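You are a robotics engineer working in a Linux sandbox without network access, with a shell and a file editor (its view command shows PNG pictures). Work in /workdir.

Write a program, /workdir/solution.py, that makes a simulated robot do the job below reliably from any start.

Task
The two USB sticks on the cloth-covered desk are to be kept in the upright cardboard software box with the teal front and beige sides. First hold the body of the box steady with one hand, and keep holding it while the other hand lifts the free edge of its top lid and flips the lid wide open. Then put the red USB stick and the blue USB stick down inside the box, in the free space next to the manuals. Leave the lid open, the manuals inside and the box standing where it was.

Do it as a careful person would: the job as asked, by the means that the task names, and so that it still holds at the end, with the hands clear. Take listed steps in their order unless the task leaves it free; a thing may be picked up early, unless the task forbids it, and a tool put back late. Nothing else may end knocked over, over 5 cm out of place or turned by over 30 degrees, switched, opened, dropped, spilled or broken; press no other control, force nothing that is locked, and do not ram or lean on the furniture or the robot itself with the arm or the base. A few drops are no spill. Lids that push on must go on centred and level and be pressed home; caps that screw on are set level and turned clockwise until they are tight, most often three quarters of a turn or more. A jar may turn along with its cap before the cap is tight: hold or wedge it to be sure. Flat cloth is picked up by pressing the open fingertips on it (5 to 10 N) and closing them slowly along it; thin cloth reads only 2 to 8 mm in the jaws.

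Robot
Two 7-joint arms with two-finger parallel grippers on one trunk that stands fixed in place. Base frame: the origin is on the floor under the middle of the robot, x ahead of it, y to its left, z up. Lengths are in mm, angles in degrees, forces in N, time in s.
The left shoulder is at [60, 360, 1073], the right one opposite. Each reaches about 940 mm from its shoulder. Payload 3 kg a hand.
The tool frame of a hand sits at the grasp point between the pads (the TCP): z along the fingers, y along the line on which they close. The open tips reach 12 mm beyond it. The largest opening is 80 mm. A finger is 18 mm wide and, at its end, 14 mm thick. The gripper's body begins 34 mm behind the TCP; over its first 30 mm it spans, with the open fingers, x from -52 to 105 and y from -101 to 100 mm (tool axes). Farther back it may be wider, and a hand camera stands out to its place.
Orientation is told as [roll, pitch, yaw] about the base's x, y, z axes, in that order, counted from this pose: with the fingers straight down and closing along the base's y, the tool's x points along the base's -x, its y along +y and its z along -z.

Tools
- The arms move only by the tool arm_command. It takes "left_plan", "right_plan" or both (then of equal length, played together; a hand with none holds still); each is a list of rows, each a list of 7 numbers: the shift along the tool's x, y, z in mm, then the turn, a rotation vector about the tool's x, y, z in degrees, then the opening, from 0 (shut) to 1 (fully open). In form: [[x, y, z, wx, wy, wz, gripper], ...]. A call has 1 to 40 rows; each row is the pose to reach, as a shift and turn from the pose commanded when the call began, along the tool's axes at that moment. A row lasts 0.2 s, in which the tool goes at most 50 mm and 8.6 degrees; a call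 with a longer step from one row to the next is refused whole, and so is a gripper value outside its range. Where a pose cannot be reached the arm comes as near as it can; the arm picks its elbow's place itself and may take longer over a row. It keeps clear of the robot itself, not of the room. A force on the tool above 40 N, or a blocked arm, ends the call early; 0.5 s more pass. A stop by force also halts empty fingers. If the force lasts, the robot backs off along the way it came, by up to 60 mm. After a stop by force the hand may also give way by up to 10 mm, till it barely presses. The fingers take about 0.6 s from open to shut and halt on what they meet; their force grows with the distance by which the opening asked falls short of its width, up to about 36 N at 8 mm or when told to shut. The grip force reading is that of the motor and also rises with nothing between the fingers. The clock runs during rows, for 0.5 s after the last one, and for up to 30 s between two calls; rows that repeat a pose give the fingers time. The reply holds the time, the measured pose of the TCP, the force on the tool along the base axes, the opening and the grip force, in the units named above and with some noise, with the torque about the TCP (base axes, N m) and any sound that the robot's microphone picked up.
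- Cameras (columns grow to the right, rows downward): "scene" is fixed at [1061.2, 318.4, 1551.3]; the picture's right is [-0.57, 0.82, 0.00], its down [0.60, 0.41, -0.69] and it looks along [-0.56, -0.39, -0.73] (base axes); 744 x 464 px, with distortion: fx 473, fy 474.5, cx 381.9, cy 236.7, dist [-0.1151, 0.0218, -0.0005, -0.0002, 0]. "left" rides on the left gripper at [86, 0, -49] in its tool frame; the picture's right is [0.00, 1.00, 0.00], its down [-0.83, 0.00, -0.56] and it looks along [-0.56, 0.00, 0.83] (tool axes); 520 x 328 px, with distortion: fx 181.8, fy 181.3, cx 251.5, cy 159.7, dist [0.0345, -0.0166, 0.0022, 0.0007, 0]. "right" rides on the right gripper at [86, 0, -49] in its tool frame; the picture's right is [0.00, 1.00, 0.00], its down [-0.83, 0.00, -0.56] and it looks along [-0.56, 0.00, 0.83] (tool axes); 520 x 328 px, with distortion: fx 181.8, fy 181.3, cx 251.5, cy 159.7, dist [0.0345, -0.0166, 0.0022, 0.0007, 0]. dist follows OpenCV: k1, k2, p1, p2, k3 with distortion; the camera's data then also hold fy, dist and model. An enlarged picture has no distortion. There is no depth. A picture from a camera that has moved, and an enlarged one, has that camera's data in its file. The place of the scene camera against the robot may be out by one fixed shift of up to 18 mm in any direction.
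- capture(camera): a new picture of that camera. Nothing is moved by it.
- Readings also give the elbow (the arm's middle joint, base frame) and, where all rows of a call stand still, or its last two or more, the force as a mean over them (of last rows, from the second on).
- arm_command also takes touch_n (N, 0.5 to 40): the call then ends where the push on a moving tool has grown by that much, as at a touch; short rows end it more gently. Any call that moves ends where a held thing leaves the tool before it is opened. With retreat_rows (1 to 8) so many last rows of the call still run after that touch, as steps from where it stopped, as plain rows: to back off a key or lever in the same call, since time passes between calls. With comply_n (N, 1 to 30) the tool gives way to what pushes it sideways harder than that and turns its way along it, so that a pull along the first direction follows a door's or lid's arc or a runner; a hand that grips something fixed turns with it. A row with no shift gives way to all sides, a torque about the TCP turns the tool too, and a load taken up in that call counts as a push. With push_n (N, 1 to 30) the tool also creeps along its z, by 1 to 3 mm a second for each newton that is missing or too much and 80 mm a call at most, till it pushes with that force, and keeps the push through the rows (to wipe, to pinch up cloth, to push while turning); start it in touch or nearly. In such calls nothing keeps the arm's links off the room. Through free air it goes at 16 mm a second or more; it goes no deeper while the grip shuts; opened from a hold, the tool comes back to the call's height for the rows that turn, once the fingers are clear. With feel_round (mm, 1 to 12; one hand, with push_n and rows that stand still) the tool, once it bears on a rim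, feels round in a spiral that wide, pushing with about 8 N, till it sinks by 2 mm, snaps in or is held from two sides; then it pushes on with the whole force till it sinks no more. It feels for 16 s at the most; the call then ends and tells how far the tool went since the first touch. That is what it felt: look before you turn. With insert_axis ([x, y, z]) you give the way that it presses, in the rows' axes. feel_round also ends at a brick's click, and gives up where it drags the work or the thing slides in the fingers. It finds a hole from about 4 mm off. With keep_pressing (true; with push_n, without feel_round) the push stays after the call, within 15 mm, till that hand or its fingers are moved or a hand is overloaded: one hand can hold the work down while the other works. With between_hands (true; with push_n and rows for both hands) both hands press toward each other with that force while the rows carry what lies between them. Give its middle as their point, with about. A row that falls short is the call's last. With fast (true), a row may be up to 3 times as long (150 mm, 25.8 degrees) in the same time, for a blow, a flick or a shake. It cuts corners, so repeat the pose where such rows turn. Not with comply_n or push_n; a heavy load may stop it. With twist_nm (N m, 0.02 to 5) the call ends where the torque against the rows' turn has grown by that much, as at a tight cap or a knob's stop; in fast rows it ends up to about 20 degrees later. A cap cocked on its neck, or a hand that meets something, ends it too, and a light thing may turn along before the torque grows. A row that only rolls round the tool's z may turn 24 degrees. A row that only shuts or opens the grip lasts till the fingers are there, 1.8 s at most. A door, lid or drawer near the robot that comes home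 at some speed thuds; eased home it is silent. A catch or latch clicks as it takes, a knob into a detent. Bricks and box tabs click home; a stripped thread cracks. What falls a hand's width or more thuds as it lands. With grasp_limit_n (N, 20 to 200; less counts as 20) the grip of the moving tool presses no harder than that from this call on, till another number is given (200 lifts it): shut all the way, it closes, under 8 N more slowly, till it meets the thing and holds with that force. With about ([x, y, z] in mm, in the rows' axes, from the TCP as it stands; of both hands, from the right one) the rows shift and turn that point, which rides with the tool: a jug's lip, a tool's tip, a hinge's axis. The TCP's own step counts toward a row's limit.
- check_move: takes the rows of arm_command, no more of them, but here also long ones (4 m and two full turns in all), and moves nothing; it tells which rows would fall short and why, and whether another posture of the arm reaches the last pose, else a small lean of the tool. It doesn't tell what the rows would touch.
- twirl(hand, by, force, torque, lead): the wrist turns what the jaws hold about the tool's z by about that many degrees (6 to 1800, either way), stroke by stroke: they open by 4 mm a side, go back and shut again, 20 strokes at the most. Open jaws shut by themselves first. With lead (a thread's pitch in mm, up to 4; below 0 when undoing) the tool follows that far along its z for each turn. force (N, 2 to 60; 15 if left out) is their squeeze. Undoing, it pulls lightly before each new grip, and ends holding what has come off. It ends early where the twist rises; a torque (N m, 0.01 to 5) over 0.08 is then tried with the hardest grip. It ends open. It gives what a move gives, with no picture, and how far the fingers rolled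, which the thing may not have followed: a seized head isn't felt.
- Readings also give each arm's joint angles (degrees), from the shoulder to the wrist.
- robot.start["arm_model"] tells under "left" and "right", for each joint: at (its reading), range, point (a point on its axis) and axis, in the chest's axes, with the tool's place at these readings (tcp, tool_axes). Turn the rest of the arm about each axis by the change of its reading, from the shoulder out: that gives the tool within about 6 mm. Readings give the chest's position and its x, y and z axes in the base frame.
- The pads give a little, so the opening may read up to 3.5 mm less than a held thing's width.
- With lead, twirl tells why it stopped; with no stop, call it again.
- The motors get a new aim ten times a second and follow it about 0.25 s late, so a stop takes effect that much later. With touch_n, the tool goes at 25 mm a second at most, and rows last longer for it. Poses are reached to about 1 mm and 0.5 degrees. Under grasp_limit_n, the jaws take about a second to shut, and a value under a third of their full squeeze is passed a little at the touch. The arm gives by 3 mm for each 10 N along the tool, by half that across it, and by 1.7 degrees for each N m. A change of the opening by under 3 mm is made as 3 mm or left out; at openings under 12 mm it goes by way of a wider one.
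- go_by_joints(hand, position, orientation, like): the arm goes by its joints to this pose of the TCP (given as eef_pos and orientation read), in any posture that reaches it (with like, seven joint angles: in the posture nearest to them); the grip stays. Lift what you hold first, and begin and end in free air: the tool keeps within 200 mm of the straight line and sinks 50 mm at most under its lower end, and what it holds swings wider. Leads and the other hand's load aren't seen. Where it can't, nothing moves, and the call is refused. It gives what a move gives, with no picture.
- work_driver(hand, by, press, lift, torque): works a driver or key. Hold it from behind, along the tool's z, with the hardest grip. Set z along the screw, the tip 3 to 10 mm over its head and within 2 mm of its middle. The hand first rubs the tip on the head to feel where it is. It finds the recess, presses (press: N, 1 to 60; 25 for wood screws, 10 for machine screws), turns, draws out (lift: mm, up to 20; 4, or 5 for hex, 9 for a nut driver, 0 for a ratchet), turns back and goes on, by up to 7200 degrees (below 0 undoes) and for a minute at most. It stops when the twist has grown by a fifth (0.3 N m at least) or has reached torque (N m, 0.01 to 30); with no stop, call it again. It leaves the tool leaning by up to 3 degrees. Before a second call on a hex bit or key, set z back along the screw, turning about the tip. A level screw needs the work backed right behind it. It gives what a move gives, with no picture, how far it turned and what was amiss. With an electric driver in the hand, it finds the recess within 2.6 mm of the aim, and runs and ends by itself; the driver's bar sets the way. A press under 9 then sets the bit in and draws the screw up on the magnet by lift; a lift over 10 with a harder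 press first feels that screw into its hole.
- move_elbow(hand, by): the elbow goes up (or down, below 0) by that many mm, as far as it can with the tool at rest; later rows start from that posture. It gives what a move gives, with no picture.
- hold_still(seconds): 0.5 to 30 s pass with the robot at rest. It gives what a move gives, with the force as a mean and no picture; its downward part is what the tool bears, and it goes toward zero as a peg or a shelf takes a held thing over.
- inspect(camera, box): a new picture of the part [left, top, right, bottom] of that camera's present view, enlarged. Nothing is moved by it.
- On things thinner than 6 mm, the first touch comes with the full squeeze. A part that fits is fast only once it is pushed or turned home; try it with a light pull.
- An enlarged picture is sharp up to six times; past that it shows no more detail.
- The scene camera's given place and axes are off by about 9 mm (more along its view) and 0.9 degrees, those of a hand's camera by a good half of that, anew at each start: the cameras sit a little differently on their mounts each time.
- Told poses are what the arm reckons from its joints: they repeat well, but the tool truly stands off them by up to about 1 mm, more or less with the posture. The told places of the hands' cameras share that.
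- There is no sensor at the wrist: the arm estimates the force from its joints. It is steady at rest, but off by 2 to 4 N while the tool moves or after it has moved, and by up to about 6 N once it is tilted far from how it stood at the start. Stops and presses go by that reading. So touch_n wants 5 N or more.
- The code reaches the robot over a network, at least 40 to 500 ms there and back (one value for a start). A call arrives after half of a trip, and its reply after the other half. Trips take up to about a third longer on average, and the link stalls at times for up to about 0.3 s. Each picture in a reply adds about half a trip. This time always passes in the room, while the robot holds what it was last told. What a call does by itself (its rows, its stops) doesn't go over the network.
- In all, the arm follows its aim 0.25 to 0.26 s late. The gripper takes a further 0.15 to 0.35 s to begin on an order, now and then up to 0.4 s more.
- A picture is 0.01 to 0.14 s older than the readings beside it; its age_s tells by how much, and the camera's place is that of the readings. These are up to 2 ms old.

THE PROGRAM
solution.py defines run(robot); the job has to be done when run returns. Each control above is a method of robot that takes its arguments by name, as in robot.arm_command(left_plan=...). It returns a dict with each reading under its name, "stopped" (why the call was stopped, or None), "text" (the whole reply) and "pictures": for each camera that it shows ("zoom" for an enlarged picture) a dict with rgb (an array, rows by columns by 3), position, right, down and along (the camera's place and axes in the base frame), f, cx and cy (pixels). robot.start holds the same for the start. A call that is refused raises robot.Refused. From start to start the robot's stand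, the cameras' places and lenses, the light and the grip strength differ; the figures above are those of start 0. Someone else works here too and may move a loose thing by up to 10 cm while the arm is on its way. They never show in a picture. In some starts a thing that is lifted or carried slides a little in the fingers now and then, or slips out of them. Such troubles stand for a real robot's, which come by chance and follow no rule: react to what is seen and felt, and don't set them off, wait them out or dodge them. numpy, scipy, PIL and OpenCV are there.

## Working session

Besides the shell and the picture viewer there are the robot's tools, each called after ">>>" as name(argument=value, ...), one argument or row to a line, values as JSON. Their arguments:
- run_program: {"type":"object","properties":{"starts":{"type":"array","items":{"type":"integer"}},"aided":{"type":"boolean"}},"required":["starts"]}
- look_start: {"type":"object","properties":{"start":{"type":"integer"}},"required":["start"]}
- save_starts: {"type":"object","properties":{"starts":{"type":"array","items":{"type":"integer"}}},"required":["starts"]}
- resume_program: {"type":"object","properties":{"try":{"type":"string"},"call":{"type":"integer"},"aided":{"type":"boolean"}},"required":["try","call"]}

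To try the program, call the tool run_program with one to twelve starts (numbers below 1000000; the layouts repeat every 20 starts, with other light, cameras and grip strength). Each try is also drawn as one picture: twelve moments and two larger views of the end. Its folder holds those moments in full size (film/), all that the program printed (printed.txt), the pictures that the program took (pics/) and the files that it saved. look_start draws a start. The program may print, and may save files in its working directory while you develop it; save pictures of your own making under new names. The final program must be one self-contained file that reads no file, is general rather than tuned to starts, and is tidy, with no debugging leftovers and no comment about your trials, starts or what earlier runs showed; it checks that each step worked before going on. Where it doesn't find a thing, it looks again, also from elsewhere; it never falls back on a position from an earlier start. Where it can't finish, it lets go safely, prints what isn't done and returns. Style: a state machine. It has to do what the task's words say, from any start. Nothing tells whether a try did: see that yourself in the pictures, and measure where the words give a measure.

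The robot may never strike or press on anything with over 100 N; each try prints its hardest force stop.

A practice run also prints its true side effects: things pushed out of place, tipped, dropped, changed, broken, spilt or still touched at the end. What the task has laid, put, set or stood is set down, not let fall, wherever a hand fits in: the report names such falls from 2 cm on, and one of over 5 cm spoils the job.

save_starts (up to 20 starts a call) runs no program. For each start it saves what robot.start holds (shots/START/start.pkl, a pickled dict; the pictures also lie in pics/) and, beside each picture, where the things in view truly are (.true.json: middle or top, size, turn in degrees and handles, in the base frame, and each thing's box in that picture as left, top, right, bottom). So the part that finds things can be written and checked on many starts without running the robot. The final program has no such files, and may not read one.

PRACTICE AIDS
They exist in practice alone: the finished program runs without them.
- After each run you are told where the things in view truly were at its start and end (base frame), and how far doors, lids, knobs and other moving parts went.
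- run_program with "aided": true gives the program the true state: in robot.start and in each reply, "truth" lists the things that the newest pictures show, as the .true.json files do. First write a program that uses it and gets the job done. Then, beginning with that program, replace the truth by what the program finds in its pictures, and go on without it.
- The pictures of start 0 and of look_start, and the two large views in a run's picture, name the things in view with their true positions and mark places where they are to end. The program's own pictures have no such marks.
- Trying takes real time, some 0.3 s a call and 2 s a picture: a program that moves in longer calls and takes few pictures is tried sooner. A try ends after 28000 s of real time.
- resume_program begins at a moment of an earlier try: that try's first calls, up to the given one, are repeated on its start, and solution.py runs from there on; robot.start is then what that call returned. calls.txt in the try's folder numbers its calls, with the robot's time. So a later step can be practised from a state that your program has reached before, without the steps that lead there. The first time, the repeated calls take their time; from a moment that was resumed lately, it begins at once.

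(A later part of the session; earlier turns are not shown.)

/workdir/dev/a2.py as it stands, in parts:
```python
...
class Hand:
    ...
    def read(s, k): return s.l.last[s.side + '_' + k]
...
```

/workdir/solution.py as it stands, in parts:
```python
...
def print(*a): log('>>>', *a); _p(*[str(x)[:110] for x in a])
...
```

```bash
cd /workdir && cat dev/mk.sh && dev/mk.sh && wc -l solution.py && cmp solution.py dev/final.py && echo same && grep -n -i -E "debug|truth|aided|trial|open\(|imwrite|pickle|start [0-9]|forced|wrap" solution.py; python3 -c "import ast;ast.parse(open('solution.py').read());print('ok')"
```

```text
#!/bin/bash
cd /workdir/dev; cat p0.py p1.py p2.py p3.py p4.py p5.py p6.py p7.py > final.py; cat final.py "$@" > ../solution.py; python -m pyflakes final.py 2>/dev/null; python -c "import ast;ast.parse(open('../solution.py').read())"; wc -l final.py
1646 final.py
1646 solution.py
same
ok
```

```bash
cd /workdir && sed -n 1,420p solution.py
```

```text
"""Hold the software box, flip its lid open and put the two USB sticks into the gap beside the manuals.

Lengths are in mm and angles in degrees. A pose is a point and a matrix whose columns are the axes.
"""
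from collections import Counter
from contextlib import suppress
from copy import copy
from dataclasses import dataclass, replace
from itertools import product

import cv2
import numpy as np
from scipy import ndimage
from scipy.optimize import least_squares
from scipy.spatial import KDTree
from scipy.spatial.transform import Rotation

X, Y, Z = np.eye(3)
DOWN = np.diag([-1.0, 1.0, -1.0])        # fingers down, camera on the robot's side
FLIPPED = np.diag([1.0, -1.0, -1.0])     # fingers down, camera on the far side


# ---------------------------------------------------------------- geometry

def turn(axis, degrees):
    return Rotation.from_rotvec(np.multiply(axis, degrees), degrees=True).as_matrix()


def unit(v):
    return v / np.maximum(np.linalg.norm(v, axis=-1, keepdims=True), 1e-9)


def bearing(v):
    return np.degrees(np.arctan2(v[1], v[0]))


def apart(point, other):
    """The level distance."""
    return np.linalg.norm(point[..., :2] - other[:2], axis=-1)


def grid(*values):
    """Every combination of the given values, one to a row."""
    return np.stack(np.meshgrid(*values, indexing="ij"), -1).reshape(-1, len(values)).astype(float)


def matrix_of(orientation):
    return Rotation.from_euler("xyz", orientation, degrees=True).as_matrix() @ DOWN


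def orientation_of(axes):
    m = axes @ DOWN.T
    yaw = bearing(m[:, 0])
    m = turn(Z, -yaw) @ m
    return np.array([np.degrees(np.arctan2(-m[1, 2], m[1, 1])), np.degrees(np.arctan2(-m[2, 0], m[0, 0])), yaw])


def angle_between(axes, other):
    return np.degrees(Rotation.from_matrix(axes.T @ other).magnitude())


def between(poses, step, swivel):
    """Poses on the straight way through the given ones, no farther apart than a step and a swivel."""
    way = [poses[0]]
    for point, axes in poses[1:]:
        start, start_axes = way[-1]
        spin = Rotation.from_matrix(start_axes.T @ axes).as_rotvec(degrees=True)
        count = int(max(np.linalg.norm(point - start) / step, np.linalg.norm(spin) / swivel)) + 1
        way += [(start + (point - start) * k, start_axes @ turn(spin, k)) for k in np.arange(1, count + 1) / count]
    return way


def placed(poses, points):
    """Points of a thing that stands at the poses (x, y, z, yaw): an array of poses by points by 3."""
    poses = np.atleast_2d(poses)
    c, s = np.cos(np.radians(poses[:, 3:4])), np.sin(np.radians(poses[:, 3:4]))
    x, y, z = np.reshape(points, (-1, 3)).T
    return np.stack([c * x - s * y, s * x + c * y, z + 0 * c], -1) + poses[:, None, :3]


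def outline(*corners):
    """The segments that join the corners one after the other."""
    return np.array(list(zip(corners, corners[1:])), float)


# ---------------------------------------------------------------- pictures

class View:
    """A picture together with the camera that took it; eye replaces the camera's told place."""

    def __init__(self, picture, eye=None):
        self.rgb = np.asarray(picture["rgb"], np.float32)
        self.soft = cv2.GaussianBlur(self.rgb, (0, 0), 0.7)
        self.log = np.log(self.soft + 10)
        self.size = np.array(self.rgb.shape[1::-1])
        self.eye = np.array(picture["position"] if eye is None else eye, float)
        self.axes = np.column_stack([picture["right"], picture["down"], picture["along"]]).astype(float)
        self.focal = np.array([picture["f"], picture.get("fy", picture["f"])], float)
        self.centre = np.array([picture["cx"], picture["cy"]], float)
        self.dist = np.array(picture.get("dist", np.zeros(5)), float)

    def project(self, points):
        """Pixels of the points; those far out of the field of view land outside the picture."""
        local = (np.asarray(points) - self.eye) @ self.axes
        flat = local[..., :2] / np.maximum(local[..., 2:], 1e-3)
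        x, y = flat[..., 0], flat[..., 1]
        k1, k2, p1, p2, k3 = self.dist
        r2 = np.minimum(x * x + y * y, np.sum((0.6 * self.size / self.focal) ** 2))
        gain = 1 + r2 * (k1 + r2 * (k2 + r2 * k3))
        x, y = np.clip(x, -3, 3), np.clip(y, -3, 3)
        bent = np.stack([x * gain + 2 * p1 * x * y + p2 * (r2 + 2 * x * x),
                         y * gain + 2 * p2 * x * y + p1 * (r2 + 2 * y * y)], -1)
        return np.where(local[..., 2:] > 1, bent * self.focal + self.centre, -1e4)

    def ray(self, pixels):
        pixels = np.asarray(pixels, float)
        bent = (pixels.reshape(-1, 1, 2) - self.centre) / self.focal
        flat = cv2.undistortPoints(bent, np.eye(3), self.dist).reshape(pixels.shape)
        return unit(flat @ self.axes[:, :2].T + self.axes[:, 2])

    def at_height(self, pixels, height):
        rays = self.ray(pixels)
        return self.eye + rays * (height - self.eye[2]) / np.minimum(rays[..., 2:], -1e-3)

    def scale_at(self, point):
        """Pixels to a millimetre."""
        return self.focal[0] / np.linalg.norm(point - self.eye)

    def shows(self, pixels, border=1):
        return np.all((pixels >= border) & (pixels <= self.size - 1 - border), -1)

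    def cast(self):
        """The colour cast, taking the lighter part of the view for the white cloth."""
        brightness = self.log.mean(-1, keepdims=True)
        return np.median((self.log - brightness)[brightness[..., 0] >= np.percentile(brightness, 60)], 0)

    def without(self, cast):
        view = copy(self)
        view.log = self.log - cast
        return view

    def match(self, colour):
        """How well each pixel has the named colour, from 0 to 1."""
        return COLOURS[colour](self.log[..., 0] - self.log[..., 1], self.log[..., 1] - self.log[..., 2])


def ramp(value, low, high):
    return np.clip((value - low) / (high - low), 0, 1)


# Colours by the logarithms of red over green and of green over blue, which shade leaves alone.
COLOURS = {
    "teal": lambda rg, gb: ramp(rg, -0.12, -0.3) * ramp(abs(gb + 0.03), 0.33, 0.2),
    "beige": lambda rg, gb: ramp(gb, 0.12, 0.22) * ramp(abs(rg - 0.15), 0.3, 0.2),
    "red": lambda rg, gb: ramp(rg - np.maximum(gb, 0), 0.3, 0.7),
    "blue": lambda rg, gb: ramp(gb, -0.1, -0.35) * ramp(rg, 0.0, -0.2),
}


def sample(image, pixels):
    """The image at the pixels, zero outside it."""
    flat = np.asarray(pixels, np.float32).reshape(-1, 2)
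    padded = np.resize(flat, (-(-len(flat) // 1024), 1024, 2))
    values = cv2.remap(np.asarray(image, np.float32), padded, None, cv2.INTER_LINEAR)
    return values.reshape(-1, *image.shape[2:])[:len(flat)].reshape(pixels.shape[:-1] + image.shape[2:])


def blobs(mask, least):
    """Pixels of the connected patches of a mask, the largest first."""
    count, labels, stats, _ = cv2.connectedComponentsWithStats(mask.astype(np.uint8))
    order = sorted(range(1, count), key=lambda i: -stats[i, cv2.CC_STAT_AREA])
    return [np.argwhere(labels == i)[:, ::-1].astype(float) for i in order[:20] if stats[i, cv2.CC_STAT_AREA] >= least]


def climb(score, start, spread, rounds=10, count=300):
    """Searches round start for the best score, which takes one guess to a row."""
    random = np.random.default_rng(0)
    best, mean, shape = np.array(start, float), np.array(start, float), np.diag(np.square(spread, dtype=float))
    for _ in range(rounds):
        guesses = np.vstack([best, random.multivariate_normal(mean, shape, count)])
        scores = score(guesses)
        elite = guesses[np.argsort(-scores)[:count // 10]]
        best, mean, shape = elite[0], elite.mean(0), 0.3 * shape + np.cov(elite.T)
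    return best, scores.max()


def find_edges(view, segments, reach):
    """Cuts the segments into pieces and seeks the strongest edge beside each.

    Gives for each piece its segment, its place on that, the pixel of the edge, its normal and its strength.
    """
    lengths = np.linalg.norm(np.diff(view.project(segments), axis=1)[:, 0], axis=1)
    counts = np.clip(np.round(lengths / 16), 1, 8).astype(int)
    index = np.repeat(np.arange(len(segments)), counts)
    part = np.concatenate([(np.arange(n) + 0.5) / n for n in counts])
    along = part[:, None] + np.linspace(-0.35, 0.35, 7) / counts[index, None]
    pixels = view.project(segments[index, :1] + along[..., None] * np.diff(segments, axis=1)[index])
    normal = unit(pixels[:, -1] - pixels[:, 0])[:, ::-1] * [1, -1]
    offsets = np.arange(-reach - 1.5, reach + 1.6, 0.5)
    across = pixels[:, None] + offsets[:, None, None] * normal[:, None, None]
    profile = sample(view.soft, across).mean(2)
    profile = profile / (profile.mean((1, 2), keepdims=True) + 10)
    slope = np.linalg.norm(profile[:, 4:] - profile[:, :-4], axis=-1)
    offsets = offsets[2:-2]
    peaks = (slope[:, 1:-1] >= slope[:, :-2]) & (slope[:, 1:-1] > slope[:, 2:])
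    merit = peaks * np.minimum(slope[:, 1:-1], 0.5) * np.exp(-(offsets[1:-1] / reach) ** 2)
    rows, peak = np.arange(len(index)), merit.argmax(1) + 1
    before, top, after = (slope[rows, peak + step] for step in (-1, 0, 1))
    offset = offsets[peak] + 0.25 * np.clip((after - before) / np.maximum(2 * top - before - after, 1e-6), -1, 1)
    strength = ramp(top, 0.03, 0.15) * (merit.max(1) > 0)
    keep = view.shows(across).all((1, 2)) & (lengths[index] > 3)
    return [v[keep] for v in (index, part, pixels[:, 3] + offset[:, None] * normal, normal, strength)]


def fit_edges(views, model, start, spread, reaches):
    """Fits the segments model(values, view) to the edges in the views.

    spread tells how far the values may lie from start. Gives the values and the share of the edges that fits.
    """
    values = start = np.array(start, float)

    def gaps(guess):
        out = []
        for view, (index, part, pixel, normal, _) in zip(views, found):
            a, b = model(guess, view, values)[index].swapaxes(0, 1)
            out.append(np.sum((view.project(a + part[:, None] * (b - a)) - pixel) * normal, 1))
        return np.concatenate(out)

    for reach in reaches:
        found = [find_edges(view, model(values, view, values), reach) for view in views]
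        weight = np.concatenate([f[-1] for f in found])
        if len(weight) < 4:
            return values, 0.0
        fit = least_squares(lambda v: np.r_[gaps(v) * weight, (v - start) / spread * 0.3], values,
                            loss="cauchy", f_scale=reach / 4, x_scale=spread, max_nfev=20).x
        share = np.mean((np.abs(gaps(fit)) < 0.6 * reach) * weight)
        values = fit
    return values, share


# The border between a finger's dark pad and its light body, in tool axes from the pad's face.
PAD_BORDER = outline((7.9, 9.6, 10.9), (8.3, 9.4, -4.9), (8.7, 8.1, -5.2), (-8.9, 8.2, -5.0))


def camera_place(view, tcp, axes, opening):
    """Where a hand's camera truly sits, in tool axes, by where it sees its own fingers; and how well they fit."""
    brightness = view.log.mean(-1)
    along = np.linspace(0.1, 0.9, 6)[:, None]
    border = PAD_BORDER + Y * opening / 2
    top, back = (a + along * (b - a) for a, b in border[[0, 2]])
    points = np.array([top + 1.2 * Y, top + 3 * Y, top - 1.2 * Y, top - 5 * Y, back + 1.2 * Y, back - 1.2 * Y])

    def contrast(shifts):
        total = 0
        for side in (1, -1):
            seen = sample(brightness, view.project(tcp + (points * [1, side, 1] - shifts[:, None, None]) @ axes.T))
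            light, dark = seen[:, :2].reshape(len(seen), -1), seen[:, 2:4].reshape(len(seen), -1)
            total += np.minimum(light.min(1) - dark.max(1), 0.7) - light.std(1) - dark.std(1)
            total += np.minimum(seen[:, 4] - seen[:, 5], 0.4).mean(1)
        return total

    shifts = grid(*[np.arange(-18, 18.1, 1.5)] * 3)
    rough, _ = climb(contrast, shifts[contrast(shifts).argmax()], [1.5] * 3, rounds=5)
    both = np.concatenate([border, border * [1, -1, 1]])
    shift, share = fit_edges([view], lambda v, *_: tcp + (both - v) @ axes.T, rough, np.full(3, 3.0), (3, 2, 2))
    return (view.eye - tcp) @ axes + shift, share


# ---------------------------------------------------------------- the box
# Its own axes: the origin in the middle of its top, x along it toward the lid's teal stripe, y out of the teal front.

HALF_LENGTH, HALF_WIDTH, BOX_HEIGHT = 69.5, 29.0, 137.0
STRIPE = 47.5                            # where the lid's teal stripe begins


def cuboid_edges(low, high, eye):
    """The edges of a cuboid that an eye, given in the cuboid's axes, can see."""
    bounds = np.array([low, high], float)
    facing = np.array([eye < bounds[0], eye > bounds[1]])
    edges = []
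    for (b, c), i, j in product(((1, 2), (2, 0), (0, 1)), (0, 1), (0, 1)):
        if facing[i, b] or facing[j, c]:
            edge = bounds.copy()
            edge[:, b], edge[:, c] = bounds[i, b], bounds[j, c]
            edges.append(edge)
    return np.array(edges)


def local(pose, points):
    return (np.asarray(points) - pose[:3]) @ turn(Z, pose[3])


def box_patches():
    """Patches of the shut box and just beside it: points, outward normal, colour and weight."""
    length, width, upper = np.linspace(-62, 62, 7), np.linspace(-23, 23, 3), np.linspace(-80, -8, 4)
    beside = np.r_[grid([-79, 79], [HALF_WIDTH], upper), grid(length, [19], [0]), grid(length, [HALF_WIDTH], [-147])]
    round_stripe = np.r_[grid([60], [-37], [0]), grid([78], width, [0])]
    return [(grid(length, [HALF_WIDTH], upper), Y, "teal", 2.0), (beside, Y, "teal", -1.0),
            (grid([55, 64], width, [0]), Z, "teal", 1.0), (round_stripe, Z, "teal", -0.5),
            (grid(np.linspace(-62, 42, 6), width, [0]), Z, "beige", 1.0),
            (grid(length, [HALF_WIDTH + 8], [0]), Z, "beige", -0.3),
            (grid([-HALF_LENGTH], width, np.linspace(-125, -10, 5)), -X, "beige", 0.7)]


def box_likeness(views):
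    """A score of how much the views look like the shut box at given poses."""
    maps = [{c: cv2.GaussianBlur(v.match(c), (0, 0), 1.2) for c in ("teal", "beige")} for v in views]
    patches = box_patches()

    def score(poses):
        total = np.zeros(len(poses))
        for points, normal, colour, weight in patches:
            world = placed(poses, points)
            outward = placed(poses, normal)[:, 0] - poses[:, :3]
            for view, colours in zip(views, maps):
                facing = ramp(np.sum(unit(view.eye - world.mean(1)) * outward, 1), 0.05, 0.35)
                pixels = view.project(world)
                seen = sample(colours[colour], pixels) - (0.3 * view.shows(pixels) if weight > 0 else 0)
                total += weight * facing * seen.mean(1)
        return total

    return score


def search_box(views):
    """The likeliest pose of the shut box, sought along the rays through teal patches; and its score."""
    score = box_likeness(views)
    guesses = []
    for view in views:
        for blob in blobs(cv2.blur(view.match("teal"), (3, 3)) > 0.5, 25)[:8]:
            centres = view.eye + np.arange(120, 1300, 20)[:, None] * view.ray(blob.mean(0))
            for yaw, patch in product(range(-45, 46, 15), ([0, HALF_WIDTH, -45], [60, 0, 0])):
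                tops = centres - turn(Z, yaw) @ patch
                guesses += [[*top, yaw] for top in tops if 350 < top[0] < 950 and 750 < top[2] < 1100]
    if not guesses:
        return None, 0.0
    guesses = np.array(guesses)
    starts = guesses[np.argsort(-score(guesses))[:4]]
    return max((climb(score, start, [15, 15, 15, 8], count=200) for start in starts), key=lambda found: found[1])


def shut_box_edges(pose, view, about):
    edges = cuboid_edges([-HALF_LENGTH, -HALF_WIDTH, -BOX_HEIGHT], [HALF_LENGTH, HALF_WIDTH, 0], local(about, view.eye))
    stripe = outline((STRIPE, -HALF_WIDTH, 0), (STRIPE, HALF_WIDTH, 0))
    return placed(pose, np.r_[edges, stripe]).reshape(-1, 2, 3)


def open_box_edges(pose, *_):
    """The inner side of the rim, which stands out most from above."""
    x, y = HALF_LENGTH - 1.2, HALF_WIDTH - 1.2
    return placed(pose, outline((-x, -y, 0), (x, -y, 0), (x, y, 0), (-x, y, 0), (-x, -y, 0))).reshape(-1, 2, 3)


def top_pattern(view, poses):
    """Light and dark over the top and the lid of the open box at each pose, as a unit vector."""
    points = grid(np.linspace(-76, 76, 20), np.linspace(-60, 32, 24), [0])
    seen = sample(cv2.GaussianBlur(view.log.mean(-1), (0, 0), 2), view.project(placed(poses, points)))
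    return unit(seen - seen.mean(1, keepdims=True))


def measure_box(view, last, pattern=None, height_known=True):
    """The pose of the box in one close view, near its last pose or wherever it has been moved; or None.

    The box is taken to be shut unless the pattern of its open top is given.
    """
    edges = shut_box_edges if pattern is None else open_box_edges
    score = box_likeness([view]) if pattern is None else lambda poses: top_pattern(view, poses) @ pattern

    def fit(guess):
        pose, share = fit_edges([view], edges, guess, np.array([5, 5, 1 if height_known else 8, 3]), (9, 6, 4, 2.5, 2))
        if pattern is not None:
            share *= np.interp(score(pose)[0], [0, 0.1, 0.85], [0, 0.8, 1])
        return pose, share * (not height_known or abs(pose[2] - last[2]) < 6)

    best = fit(last)
    if best[1] < 0.75:
        guesses = last + grid(*[np.arange(-120, 121, 10)] * 2, [0], [-20, -10, 0, 10, 20])
        rough, _ = climb(score, guesses[score(guesses).argmax()], [8, 8, 1 if height_known else 10, 4])
        farther = (1, 0.98, 1.02) if height_known else np.arange(0.85, 1.16, 0.05)
        fits = [fit(np.r_[view.eye + (rough[:3] - view.eye) * far, rough[3]]) for far in farther]
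        best = max([best] + fits, key=lambda found: found[1])
    return best[0] if best[1] >= 0.6 else None


def lid_corners(angle):
    hinge = (-HALF_WIDTH, 0)
    edge = hinge + 2 * HALF_WIDTH * np.array([np.cos(np.radians(angle)), np.sin(np.radians(angle))])
    return np.array([(-HALF_LENGTH, *hinge), (-HALF_LENGTH, *edge), (HALF_LENGTH, *edge), (HALF_LENGTH, *hinge)])


def lid_angle(view, pose):
    """How far the lid stands open, seen from above; None if its outline is not found."""
    def model(values, *_):
        return placed(pose + [values[1], values[2], 0, 0], outline(*lid_corners(values[0]))).reshape(-1, 2, 3)

    def covered(angle):
        """How much the lid's place at that angle looks like plain card."""
        a, b, _, d = placed(pose, lid_corners(angle))[0]
        across = grid(np.linspace(0.1, 0.8, 8), np.linspace(0.1, 0.9, 9))
        pixels = view.project(a + across[:, :1] * (d - a) + across[:, 1:] * (b - a))
        dark, usual = np.percentile(sample(brightness, pixels), [15, 60])
        return sample(beige, pixels).mean() * ramp(dark / (usual + 1), 0.2, 0.75)

    beige, brightness = view.match("beige"), cv2.GaussianBlur(view.rgb.mean(-1), (0, 0), 2)
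    fits = [fit_edges([view], model, [angle, 0, 0], np.array([10, 0.5, 0.5]), (8, 4, 2)) for angle in range(0, 171, 10)]
    values, share = max(fits, key=lambda found: found[1] * covered(found[0][0]))
    return values[0] if share > 0.5 else None


def find_gap(view, pose):
    """The middle of the dark gap beside the manuals, across the box; None if there is none to take a stick."""
    across, along = np.arange(-HALF_WIDTH + 1, HALF_WIDTH - 0.9, 0.5), np.linspace(-50, 50, 21)
    pixels = view.project(placed(pose, grid(along, across, [-4]))[0])
    profile = np.median(sample(view.soft.mean(-1), pixels).reshape(len(along), -1), 0)
    runs, count = ndimage.label(profile < 0.55 * np.percentile(profile, 80))
    widest = max((across[runs == i + 1] for i in range(count)), key=len, default=across[:1])
    return widest.mean() if 15 < np.ptp(widest) < 40 else None


def gap_floor(view, pose, gap):
```

>>> run_program(
  starts=[200,201,202,203,204,205],
  aided=false,
)

```text
start 200: the program ran to its end; ended at 241 s after 161 calls; force stops 0; side effects: none; picture: runs/037_start200/film.png
truly, at the start (base frame, mm): software box middle [700.0, -239.0, 868.0], turned 180.0 degrees; software box lid middle [700.0, -239.0, 937.0], turned to -0.0 degrees (shut 0.0, open 170.0); usb stick middle [865.0, 0.0, 755.0], turned -90.0 degrees; usb stick middle [625.0, 180.0, 755.0], turned -90.0 degrees
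truly, at the end (base frame, mm): software box middle [700.0, -241.0, 868.0], turned -180.0 degrees; software box lid middle [700.0, -298.0, 945.0], turned to 164.8 degrees (shut 0.0, open 170.0); usb stick middle [711.0, -258.0, 813.0], turned -142.0 degrees; usb stick middle [674.0, -259.0, 831.0], turned -1.0 degrees; right mouse button middle [713.0, 44.0, 774.0], slid to -0.0 (shut 0.0, open 1.0); computer mouse middle [677.0, 55.0, 770.0], turned -84.0 degrees; left mouse button middle [710.0, 74.0, 774.0], slid to -0.0 (shut 0.0, open 1.0); manual middle [700.0, -224.0, 867.0], turned 180.0 degrees; mouse mat middle [663.0, 32.0, 751.0], turned -90.0 degrees; manual middle [700.0, -241.0, 867.0], turned 180.0 degrees; handbook cover middle [711.0, -220.0, 799.0], turned to -0.0 degrees (shut 0.0, open 175.0); handbook middle [710.0, -220.0, 787.0], turned -91.0 degrees; course book cover middle [710.0, -221.0, 775.0], turned to -0.0 degrees (shut 0.0, open 175.0); course book middle [710.0, -221.0, 762.0], turned -91.0 degrees; mouse cord middle [844.0, 109.0, 753.0]; keypad enter key middle [695.0, 247.0, 759.0], slid to -0.0 (shut 0.0, open 2.0)
truly, parts that move: software box lid turns from 0 (shut) to 170 (open) degrees: -0 at the start, -0 to 164.8 on the way, 164.8 at the end; handbook cover turns from 0 (shut) to 175 (open) degrees: -0 at the start, -0 to -0 on the way, -0 at the end; right mouse button slides from 0 (shut) to 1 (open) mm: -0 at the start, -0 to -0 on the way, -0 at the end; scroll wheel turns from 0 (shut) to 360 (open) degrees: -0 at the start, -0 to -0 on the way, -0 at the end; left mouse button slides from 0 (shut) to 1 (open) mm: -0 at the start, -0 to -0 on the way, -0 at the end; keypad enter key slides from 0 (shut) to 2 (open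) mm: -0 at the start, -0 to -0 on the way, -0 at the end; keypad dot key slides from 0 (shut) to 2 (open) mm: -0 at the start, -0 to -0 on the way, -0 at the end; keypad plus key slides from 0 (shut) to 2 (open) mm: -0 at the start, -0 to -0 on the way, -0 at the end
pick: the blue stick is no longer where it was
Done: the lid is open and both sticks are in the box.

start 201: the program ran to its end; ended at 364 s after 222 calls; force stops 0; side effects: none; picture: runs/037_start201/film.png
truly, at the start (base frame, mm): software box middle [650.0, -289.0, 868.0], turned 180.0 degrees; software box lid middle [650.0, -289.0, 937.0], turned to -0.0 degrees (shut 0.0, open 170.0); usb stick middle [815.0, -50.0, 755.0], turned -90.0 degrees; usb stick middle [575.0, 130.0, 755.0], turned -90.0 degrees; left mouse button middle [660.0, 24.0, 774.0], slid to -0.0 (shut 0.0, open 1.0); computer mouse middle [627.0, 5.0, 770.0], turned -84.0 degrees; right mouse button middle [663.0, -6.0, 774.0], slid to -0.0 (shut 0.0, open 1.0); keypad enter key middle [645.0, 197.0, 759.0], slid to -0.0 (shut 0.0, open 2.0); keypad plus key middle [673.0, 198.0, 762.0], slid to -0.0 (shut 0.0, open 2.0); keypad dot key middle [634.0, 215.0, 759.0], slid to -0.0 (shut 0.0, open 2.0); keypad three key middle [653.0, 216.0, 760.0], slid to -0.0 (shut 0.0, open 2.0); keypad minus key middle [692.0, 199.0, 764.0], slid to -0.0 (shut 0.0, open 2.0); mouse mat middle [613.0, -18.0, 751.0], turned -90.0 degrees; keypad six key middle [672.0, 217.0, 762.0], slid to -0.0 (shut 0.0, open 2.0); keypad star key middle [710.0, 200.0, 765.0], slid to -0.0 (shut 0.0, open 2.0); keypad nine key middle [691.0, 218.0, 764.0], slid to -0.0 (shut 0.0, open 2.0)
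truly, at the end (base frame, mm): software box middle [650.0, -290.0, 868.0], turned -180.0 degrees; software box lid middle [650.0, -347.0, 945.0], turned to 163.9 degrees (shut 0.0, open 170.0); usb stick middle [676.0, -307.0, 831.0], turned 1.0 degrees; usb stick middle [624.0, -311.0, 831.0], turned 0.0 degrees; right mouse button middle [674.0, -6.0, 774.0], slid to -0.0 (shut 0.0, open 1.0); computer mouse middle [637.0, 2.0, 770.0], turned -81.0 degrees; left mouse button middle [670.0, 23.0, 774.0], slid to -0.0 (shut 0.0, open 1.0); manual middle [650.0, -274.0, 867.0], turned -179.0 degrees; mouse mat middle [625.0, -22.0, 751.0], turned -86.0 degrees; manual middle [650.0, -291.0, 867.0], turned -179.0 degrees; handbook cover middle [661.0, -270.0, 799.0], turned to -0.0 degrees (shut 0.0, open 175.0); handbook middle [660.0, -270.0, 787.0], turned -91.0 degrees; course book cover middle [660.0, -271.0, 775.0], turned to -0.0 degrees (shut 0.0, open 175.0); course book middle [660.0, -271.0, 762.0], turned -91.0 degrees; mouse cord middle [798.0, 58.0, 753.0]; keypad enter key middle [645.0, 197.0, 759.0], slid to -0.0 (shut 0.0, open 2.0)
truly, parts that move: software box lid turns from 0 (shut) to 170 (open) degrees: -0 at the start, -0 to 163.9 on the way, 163.9 at the end; left mouse button slides from 0 (shut) to 1 (open) mm: -0 at the start, -0 to -0 on the way, -0 at the end; right mouse button slides from 0 (shut) to 1 (open) mm: -0 at the start, -0 to -0 on the way, -0 at the end; keypad enter key slides from 0 (shut) to 2 (open) mm: -0 at the start, -0 to -0 on the way, -0 at the end; keypad plus key slides from 0 (shut) to 2 (open) mm: -0 at the start, -0 to -0 on the way, -0 at the end; keypad dot key slides from 0 (shut) to 2 (open) mm: -0 at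 the start, -0 to -0 on the way, -0 at the end; keypad three key slides from 0 (shut) to 2 (open) mm: -0 at the start, -0 to -0 on the way, -0 at the end; keypad minus key slides from 0 (shut) to 2 (open) mm: -0 at the start, -0 to -0 on the way, -0 at the end
pick: the red stick is no longer where it was
pick: the fingers did not close on the stick
Done: the lid is open and both sticks are in the box.

start 202: the program ran to its end; ended at 202 s after 130 calls; force stops 0; side effects: none; picture: runs/037_start202/film.png
truly, at the start (base frame, mm): software box middle [650.0, -239.0, 868.0], turned 180.0 degrees; software box lid middle [650.0, -239.0, 937.0], turned to -0.0 degrees (shut 0.0, open 170.0); usb stick middle [815.0, 0.0, 755.0], turned -90.0 degrees; usb stick middle [575.0, 180.0, 755.0], turned -90.0 degrees; monitor screen middle [1017.0, 250.0, 1033.0], turned to -0.0 degrees (shut -6.0, open 15.0); keypad star key middle [710.0, 250.0, 765.0], slid to -0.0 (shut 0.0, open 2.0); left mouse button middle [660.0, 74.0, 774.0], slid to -0.0 (shut 0.0, open 1.0); keypad minus key middle [692.0, 249.0, 764.0], slid to -0.0 (shut 0.0, open 2.0); macro four key middle [726.0, 251.0, 767.0], slid to -0.0 (shut 0.0, open 2.0); keypad plus key middle [673.0, 248.0, 762.0], slid to -0.0 (shut 0.0, open 2.0); keypad slash key middle [709.0, 269.0, 765.0], slid to -0.0 (shut 0.0, open 2.0); keypad nine key middle [691.0, 268.0, 764.0], slid to -0.0 (shut 0.0, open 2.0); macro three key middle [725.0, 270.0, 767.0], slid to -0.0 (shut 0.0, open 2.0); keypad six key middle [672.0, 267.0, 762.0], slid to -0.0 (shut 0.0, open 2.0); keypad enter key middle [645.0, 247.0, 759.0], slid to -0.0 (shut 0.0, open 2.0); keypad three key middle [653.0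, 266.0, 760.0], slid to -0.0 (shut 0.0, open 2.0)
truly, at the end (base frame, mm): software box middle [650.0, -239.0, 868.0], turned 179.0 degrees; software box lid middle [649.0, -295.0, 946.0], turned to 162.8 degrees (shut 0.0, open 170.0); usb stick middle [675.0, -254.0, 831.0], turned -1.0 degrees; usb stick middle [624.0, -251.0, 831.0], turned -1.0 degrees; right mouse button middle [663.0, 44.0, 774.0], slid to -0.0 (shut 0.0, open 1.0); computer mouse middle [627.0, 55.0, 770.0], turned -84.0 degrees; left mouse button middle [660.0, 74.0, 774.0], slid to -0.0 (shut 0.0, open 1.0); mouse mat middle [613.0, 32.0, 751.0], turned -90.0 degrees; manual middle [650.0, -222.0, 867.0], turned 179.0 degrees; manual middle [650.0, -239.0, 867.0], turned 179.0 degrees; handbook cover middle [661.0, -220.0, 799.0], turned to -0.0 degrees (shut 0.0, open 175.0); handbook middle [660.0, -220.0, 787.0], turned -91.0 degrees; course book cover middle [660.0, -221.0, 775.0], turned to -0.0 degrees (shut 0.0, open 175.0); mouse cord middle [794.0, 108.0, 753.0]; course book middle [660.0, -221.0, 762.0], turned -91.0 degrees; keypad enter key middle [645.0, 247.0, 759.0], slid to -0.0 (shut 0.0, open 2.0)
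truly, parts that move: software box lid turns from 0 (shut) to 170 (open) degrees: -0 at the start, -0 to 162.8 on the way, 162.8 at the end; monitor screen turns from -6 (shut) to 15 (open) degrees: -0 at the start, -0 to -0 on the way, -0 at the end; keypad star key slides from 0 (shut) to 2 (open) mm: -0 at the start, -0 to -0 on the way, -0 at the end; left mouse button slides from 0 (shut) to 1 (open) mm: -0 at the start, -0 to -0 on the way, -0 at the end; keypad minus key slides from 0 (shut) to 2 (open) mm: -0 at the start, -0 to -0 on the way, -0 at the end; macro four key slides from 0 (shut) to 2 (open) mm: -0 at the start, -0 to -0 on the way, -0 at the end; keypad plus key slides from 0 (shut) to 2 (open) mm: -0 at the start, -0 to -0 on the way, -0 at the end; keypad slash key slides from 0 (shut) to 2 (open) mm: -0 at the start, -0 to -0 on the way, -0 at the end
Done: the lid is open and both sticks are in the box.

start 203: the program ran to its end; ended at 205 s after 130 calls; force stops 0; side effects: none; picture: runs/037_start203/film.png
truly, at the start (base frame, mm): software box middle [700.0, -239.0, 868.0], turned 180.0 degrees; software box lid middle [700.0, -239.0, 937.0], turned to -0.0 degrees (shut 0.0, open 170.0); usb stick middle [865.0, 0.0, 755.0], turned -90.0 degrees; usb stick middle [625.0, 180.0, 755.0], turned -90.0 degrees; handbook cover middle [711.0, -220.0, 799.0], turned to -0.0 degrees (shut 0.0, open 175.0); handbook middle [710.0, -220.0, 787.0], turned -91.0 degrees; course book cover middle [710.0, -221.0, 775.0], turned to -0.0 degrees (shut 0.0, open 175.0); course book middle [710.0, -221.0, 762.0], turned -91.0 degrees; computer mouse middle [677.0, 55.0, 770.0], turned -84.0 degrees; left mouse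 button middle [710.0, 74.0, 774.0], slid to -0.0 (shut 0.0, open 1.0)
truly, at the end (base frame, mm): software box middle [700.0, -238.0, 868.0], turned 179.0 degrees; software box lid middle [700.0, -295.0, 945.0], turned to 165.5 degrees (shut 0.0, open 170.0); usb stick middle [724.0, -253.0, 831.0], turned -1.0 degrees; usb stick middle [657.0, -252.0, 829.0], turned -1.0 degrees; right mouse button middle [713.0, 44.0, 774.0], slid to -0.0 (shut 0.0, open 1.0); computer mouse middle [677.0, 55.0, 770.0], turned -84.0 degrees; left mouse button middle [710.0, 74.0, 774.0], slid to -0.0 (shut 0.0, open 1.0); mouse mat middle [663.0, 32.0, 751.0], turned -90.0 degrees; manual middle [701.0, -221.0, 867.0], turned 179.0 degrees; manual middle [700.0, -237.0, 867.0], turned 179.0 degrees; handbook cover middle [711.0, -220.0, 799.0], turned to -0.0 degrees (shut 0.0, open 175.0); handbook middle [710.0, -220.0, 787.0], turned -91.0 degrees; course book cover middle [710.0, -221.0, 775.0], turned to -0.0 degrees (shut 0.0, open 175.0); course book middle [710.0, -221.0, 762.0], turned -91.0 degrees; mouse cord middle [844.0, 109.0, 753.0]; keypad enter key middle [695.0, 247.0, 759.0], slid to -0.0 (shut 0.0, open 2.0)
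truly, parts that move: software box lid turns from 0 (shut) to 170 (open) degrees: -0 at the start, -0 to 165.5 on the way, 165.5 at the end; handbook cover turns from 0 (shut) to 175 (open) degrees: -0 at the start, -0 to -0 on the way, -0 at the end; course book cover turns from 0 (shut) to 175 (open) degrees: -0 at the start, -0 to -0 on the way, -0 at the end; left mouse button slides from 0 (shut) to 1 (open) mm: -0 at the start, -0 to -0 on the way, -0 at the end; scroll wheel turns from 0 (shut) to 360 (open) degrees: -0 at the start, -0 to -0 on the way, -0 at the end; right mouse button slides from 0 (shut) to 1 (open) mm: -0 at the start, -0 to -0 on the way, -0 at the end; keypad enter key slides from 0 (shut) to 2 (open) mm: -0 at the start, -0 to -0 on the way, -0 at the end; keypad dot key slides from 0 (shut) to 2 (open) mm: -0 at the start, -0 to -0 on the way, -0 at the end
Done: the lid is open and both sticks are in the box.

start 204: the program ran to its end; ended at 411 s after 226 calls; force stops 0; side effects: none; picture: runs/037_start204/film.png
truly, at the start (base frame, mm): software box middle [650.0, -289.0, 868.0], turned 180.0 degrees; software box lid middle [650.0, -289.0, 937.0], turned to -0.0 degrees (shut 0.0, open 170.0); usb stick middle [815.0, -50.0, 755.0], turned -90.0 degrees; usb stick middle [575.0, 130.0, 755.0], turned -90.0 degrees
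truly, at the end (base frame, mm): software box middle [650.0, -290.0, 868.0], turned 180.0 degrees; software box lid middle [650.0, -347.0, 945.0], turned to 165.3 degrees (shut 0.0, open 170.0); usb stick middle [672.0, -310.0, 831.0], turned 0.0 degrees; usb stick middle [623.0, -307.0, 831.0], turned 0.0 degrees; right mouse button middle [668.0, -7.0, 774.0], slid to -0.0 (shut 0.0, open 1.0); computer mouse middle [631.0, 4.0, 770.0], turned -82.0 degrees; left mouse button middle [664.0, 23.0, 774.0], slid to -0.0 (shut 0.0, open 1.0); manual middle [650.0, -273.0, 867.0], turned 180.0 degrees; mouse mat middle [619.0, -20.0, 751.0], turned -88.0 degrees; manual middle [650.0, -290.0, 867.0], turned 180.0 degrees; handbook cover middle [661.0, -270.0, 799.0], turned to -0.0 degrees (shut 0.0, open 175.0); handbook middle [660.0, -270.0, 787.0], turned -91.0 degrees; course book cover middle [660.0, -271.0, 775.0], turned to -0.0 degrees (shut 0.0, open 175.0); course book middle [660.0, -271.0, 762.0], turned -91.0 degrees; mouse cord middle [796.0, 58.0, 753.0]; keypad enter key middle [645.0, 197.0, 759.0], slid to -0.0 (shut 0.0, open 2.0)
truly, parts that move: software box lid turns from 0 (shut) to 170 (open) degrees: -0 at the start, -0 to 165.3 on the way, 165.3 at the end; handbook cover turns from 0 (shut) to 175 (open) degrees: -0 at the start, -0 to -0 on the way, -0 at the end; right mouse button slides from 0 (shut) to 1 (open) mm: -0 at the start, -0 to -0 on the way, -0 at the end; scroll wheel turns from 0 (shut) to 360 (open) degrees: -0 at the start, -0 to -0 on the way, -0 at the end; left mouse button slides from 0 (shut) to 1 (open) mm: -0 at the start, -0 to -0 on the way, -0 at the end; keypad enter key slides from 0 (shut) to 2 (open) mm: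 -0 at the start, -0 to -0 on the way, -0 at the end; keypad dot key slides from 0 (shut) to 2 (open) mm: -0 at the start, -0 to -0 on the way, -0 at the end; keypad plus key slides from 0 (shut) to 2 (open) mm: -0 at the start, -0 to -0 on the way, -0 at the end
pick: the red stick is no longer where it was
Done: the lid is open and both sticks are in the box.

start 205: the program ran to its end; ended at 233 s after 130 calls; force stops 0; side effects: none; picture: runs/037_start205/film.png
truly, at the start (base frame, mm): software box middle [650.0, -239.0, 868.0], turned 180.0 degrees; software box lid middle [650.0, -239.0, 937.0], turned to -0.0 degrees (shut 0.0, open 170.0); usb stick middle [815.0, 0.0, 755.0], turned -90.0 degrees; usb stick middle [575.0, 180.0, 755.0], turned -90.0 degrees; handbook cover middle [661.0, -220.0, 799.0], turned to -0.0 degrees (shut 0.0, open 175.0); handbook middle [660.0, -220.0, 787.0], turned -91.0 degrees
truly, at the end (base frame, mm): software box middle [650.0, -238.0, 868.0], turned 179.0 degrees; software box lid middle [650.0, -295.0, 945.0], turned to 164.2 degrees (shut 0.0, open 170.0); usb stick middle [639.0, -257.0, 813.0], turned 83.0 degrees; usb stick middle [622.0, -250.0, 838.0], turned 0.0 degrees; right mouse button middle [663.0, 44.0, 774.0], slid to -0.0 (shut 0.0, open 1.0); computer mouse middle [627.0, 55.0, 770.0], turned -84.0 degrees; left mouse button middle [660.0, 74.0, 774.0], slid to -0.0 (shut 0.0, open 1.0); manual middle [650.0, -222.0, 867.0], turned 179.0 degrees; mouse mat middle [613.0, 32.0, 751.0], turned -90.0 degrees; manual middle [650.0, -238.0, 867.0], turned 179.0 degrees; handbook cover middle [661.0, -220.0, 799.0], turned to -0.0 degrees (shut 0.0, open 175.0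); handbook middle [660.0, -220.0, 787.0], turned -91.0 degrees; course book cover middle [660.0, -221.0, 775.0], turned to -0.0 degrees (shut 0.0, open 175.0); course book middle [660.0, -221.0, 762.0], turned -91.0 degrees; mouse cord middle [794.0, 108.0, 753.0]; keypad enter key middle [645.0, 247.0, 759.0], slid to -0.0 (shut 0.0, open 2.0)
truly, parts that move: software box lid turns from 0 (shut) to 170 (open) degrees: -0 at the start, -0 to 164.2 on the way, 164.2 at the end; handbook cover turns from 0 (shut) to 175 (open) degrees: -0 at the start, -0 to -0 on the way, -0 at the end; right mouse button slides from 0 (shut) to 1 (open) mm: -0 at the start, -0 to -0 on the way, -0 at the end; scroll wheel turns from 0 (shut) to 360 (open) degrees: -0 at the start, -0 to -0 on the way, -0 at the end; left mouse button slides from 0 (shut) to 1 (open) mm: -0 at the start, -0 to -0 on the way, -0 at the end; keypad enter key slides from 0 (shut) to 2 (open) mm: -0 at the start, -0 to -0 on the way, -0 at the end; keypad dot key slides from 0 (shut) to 2 (open) mm: -0 at the start, -0 to -0 on the way, -0 at the end; keypad plus key slides from 0 (shut) to 2 (open) mm: -0 at the start, -0 to -0 on the way, -0 at the end
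Done: the lid is open and both sticks are in the box.
```

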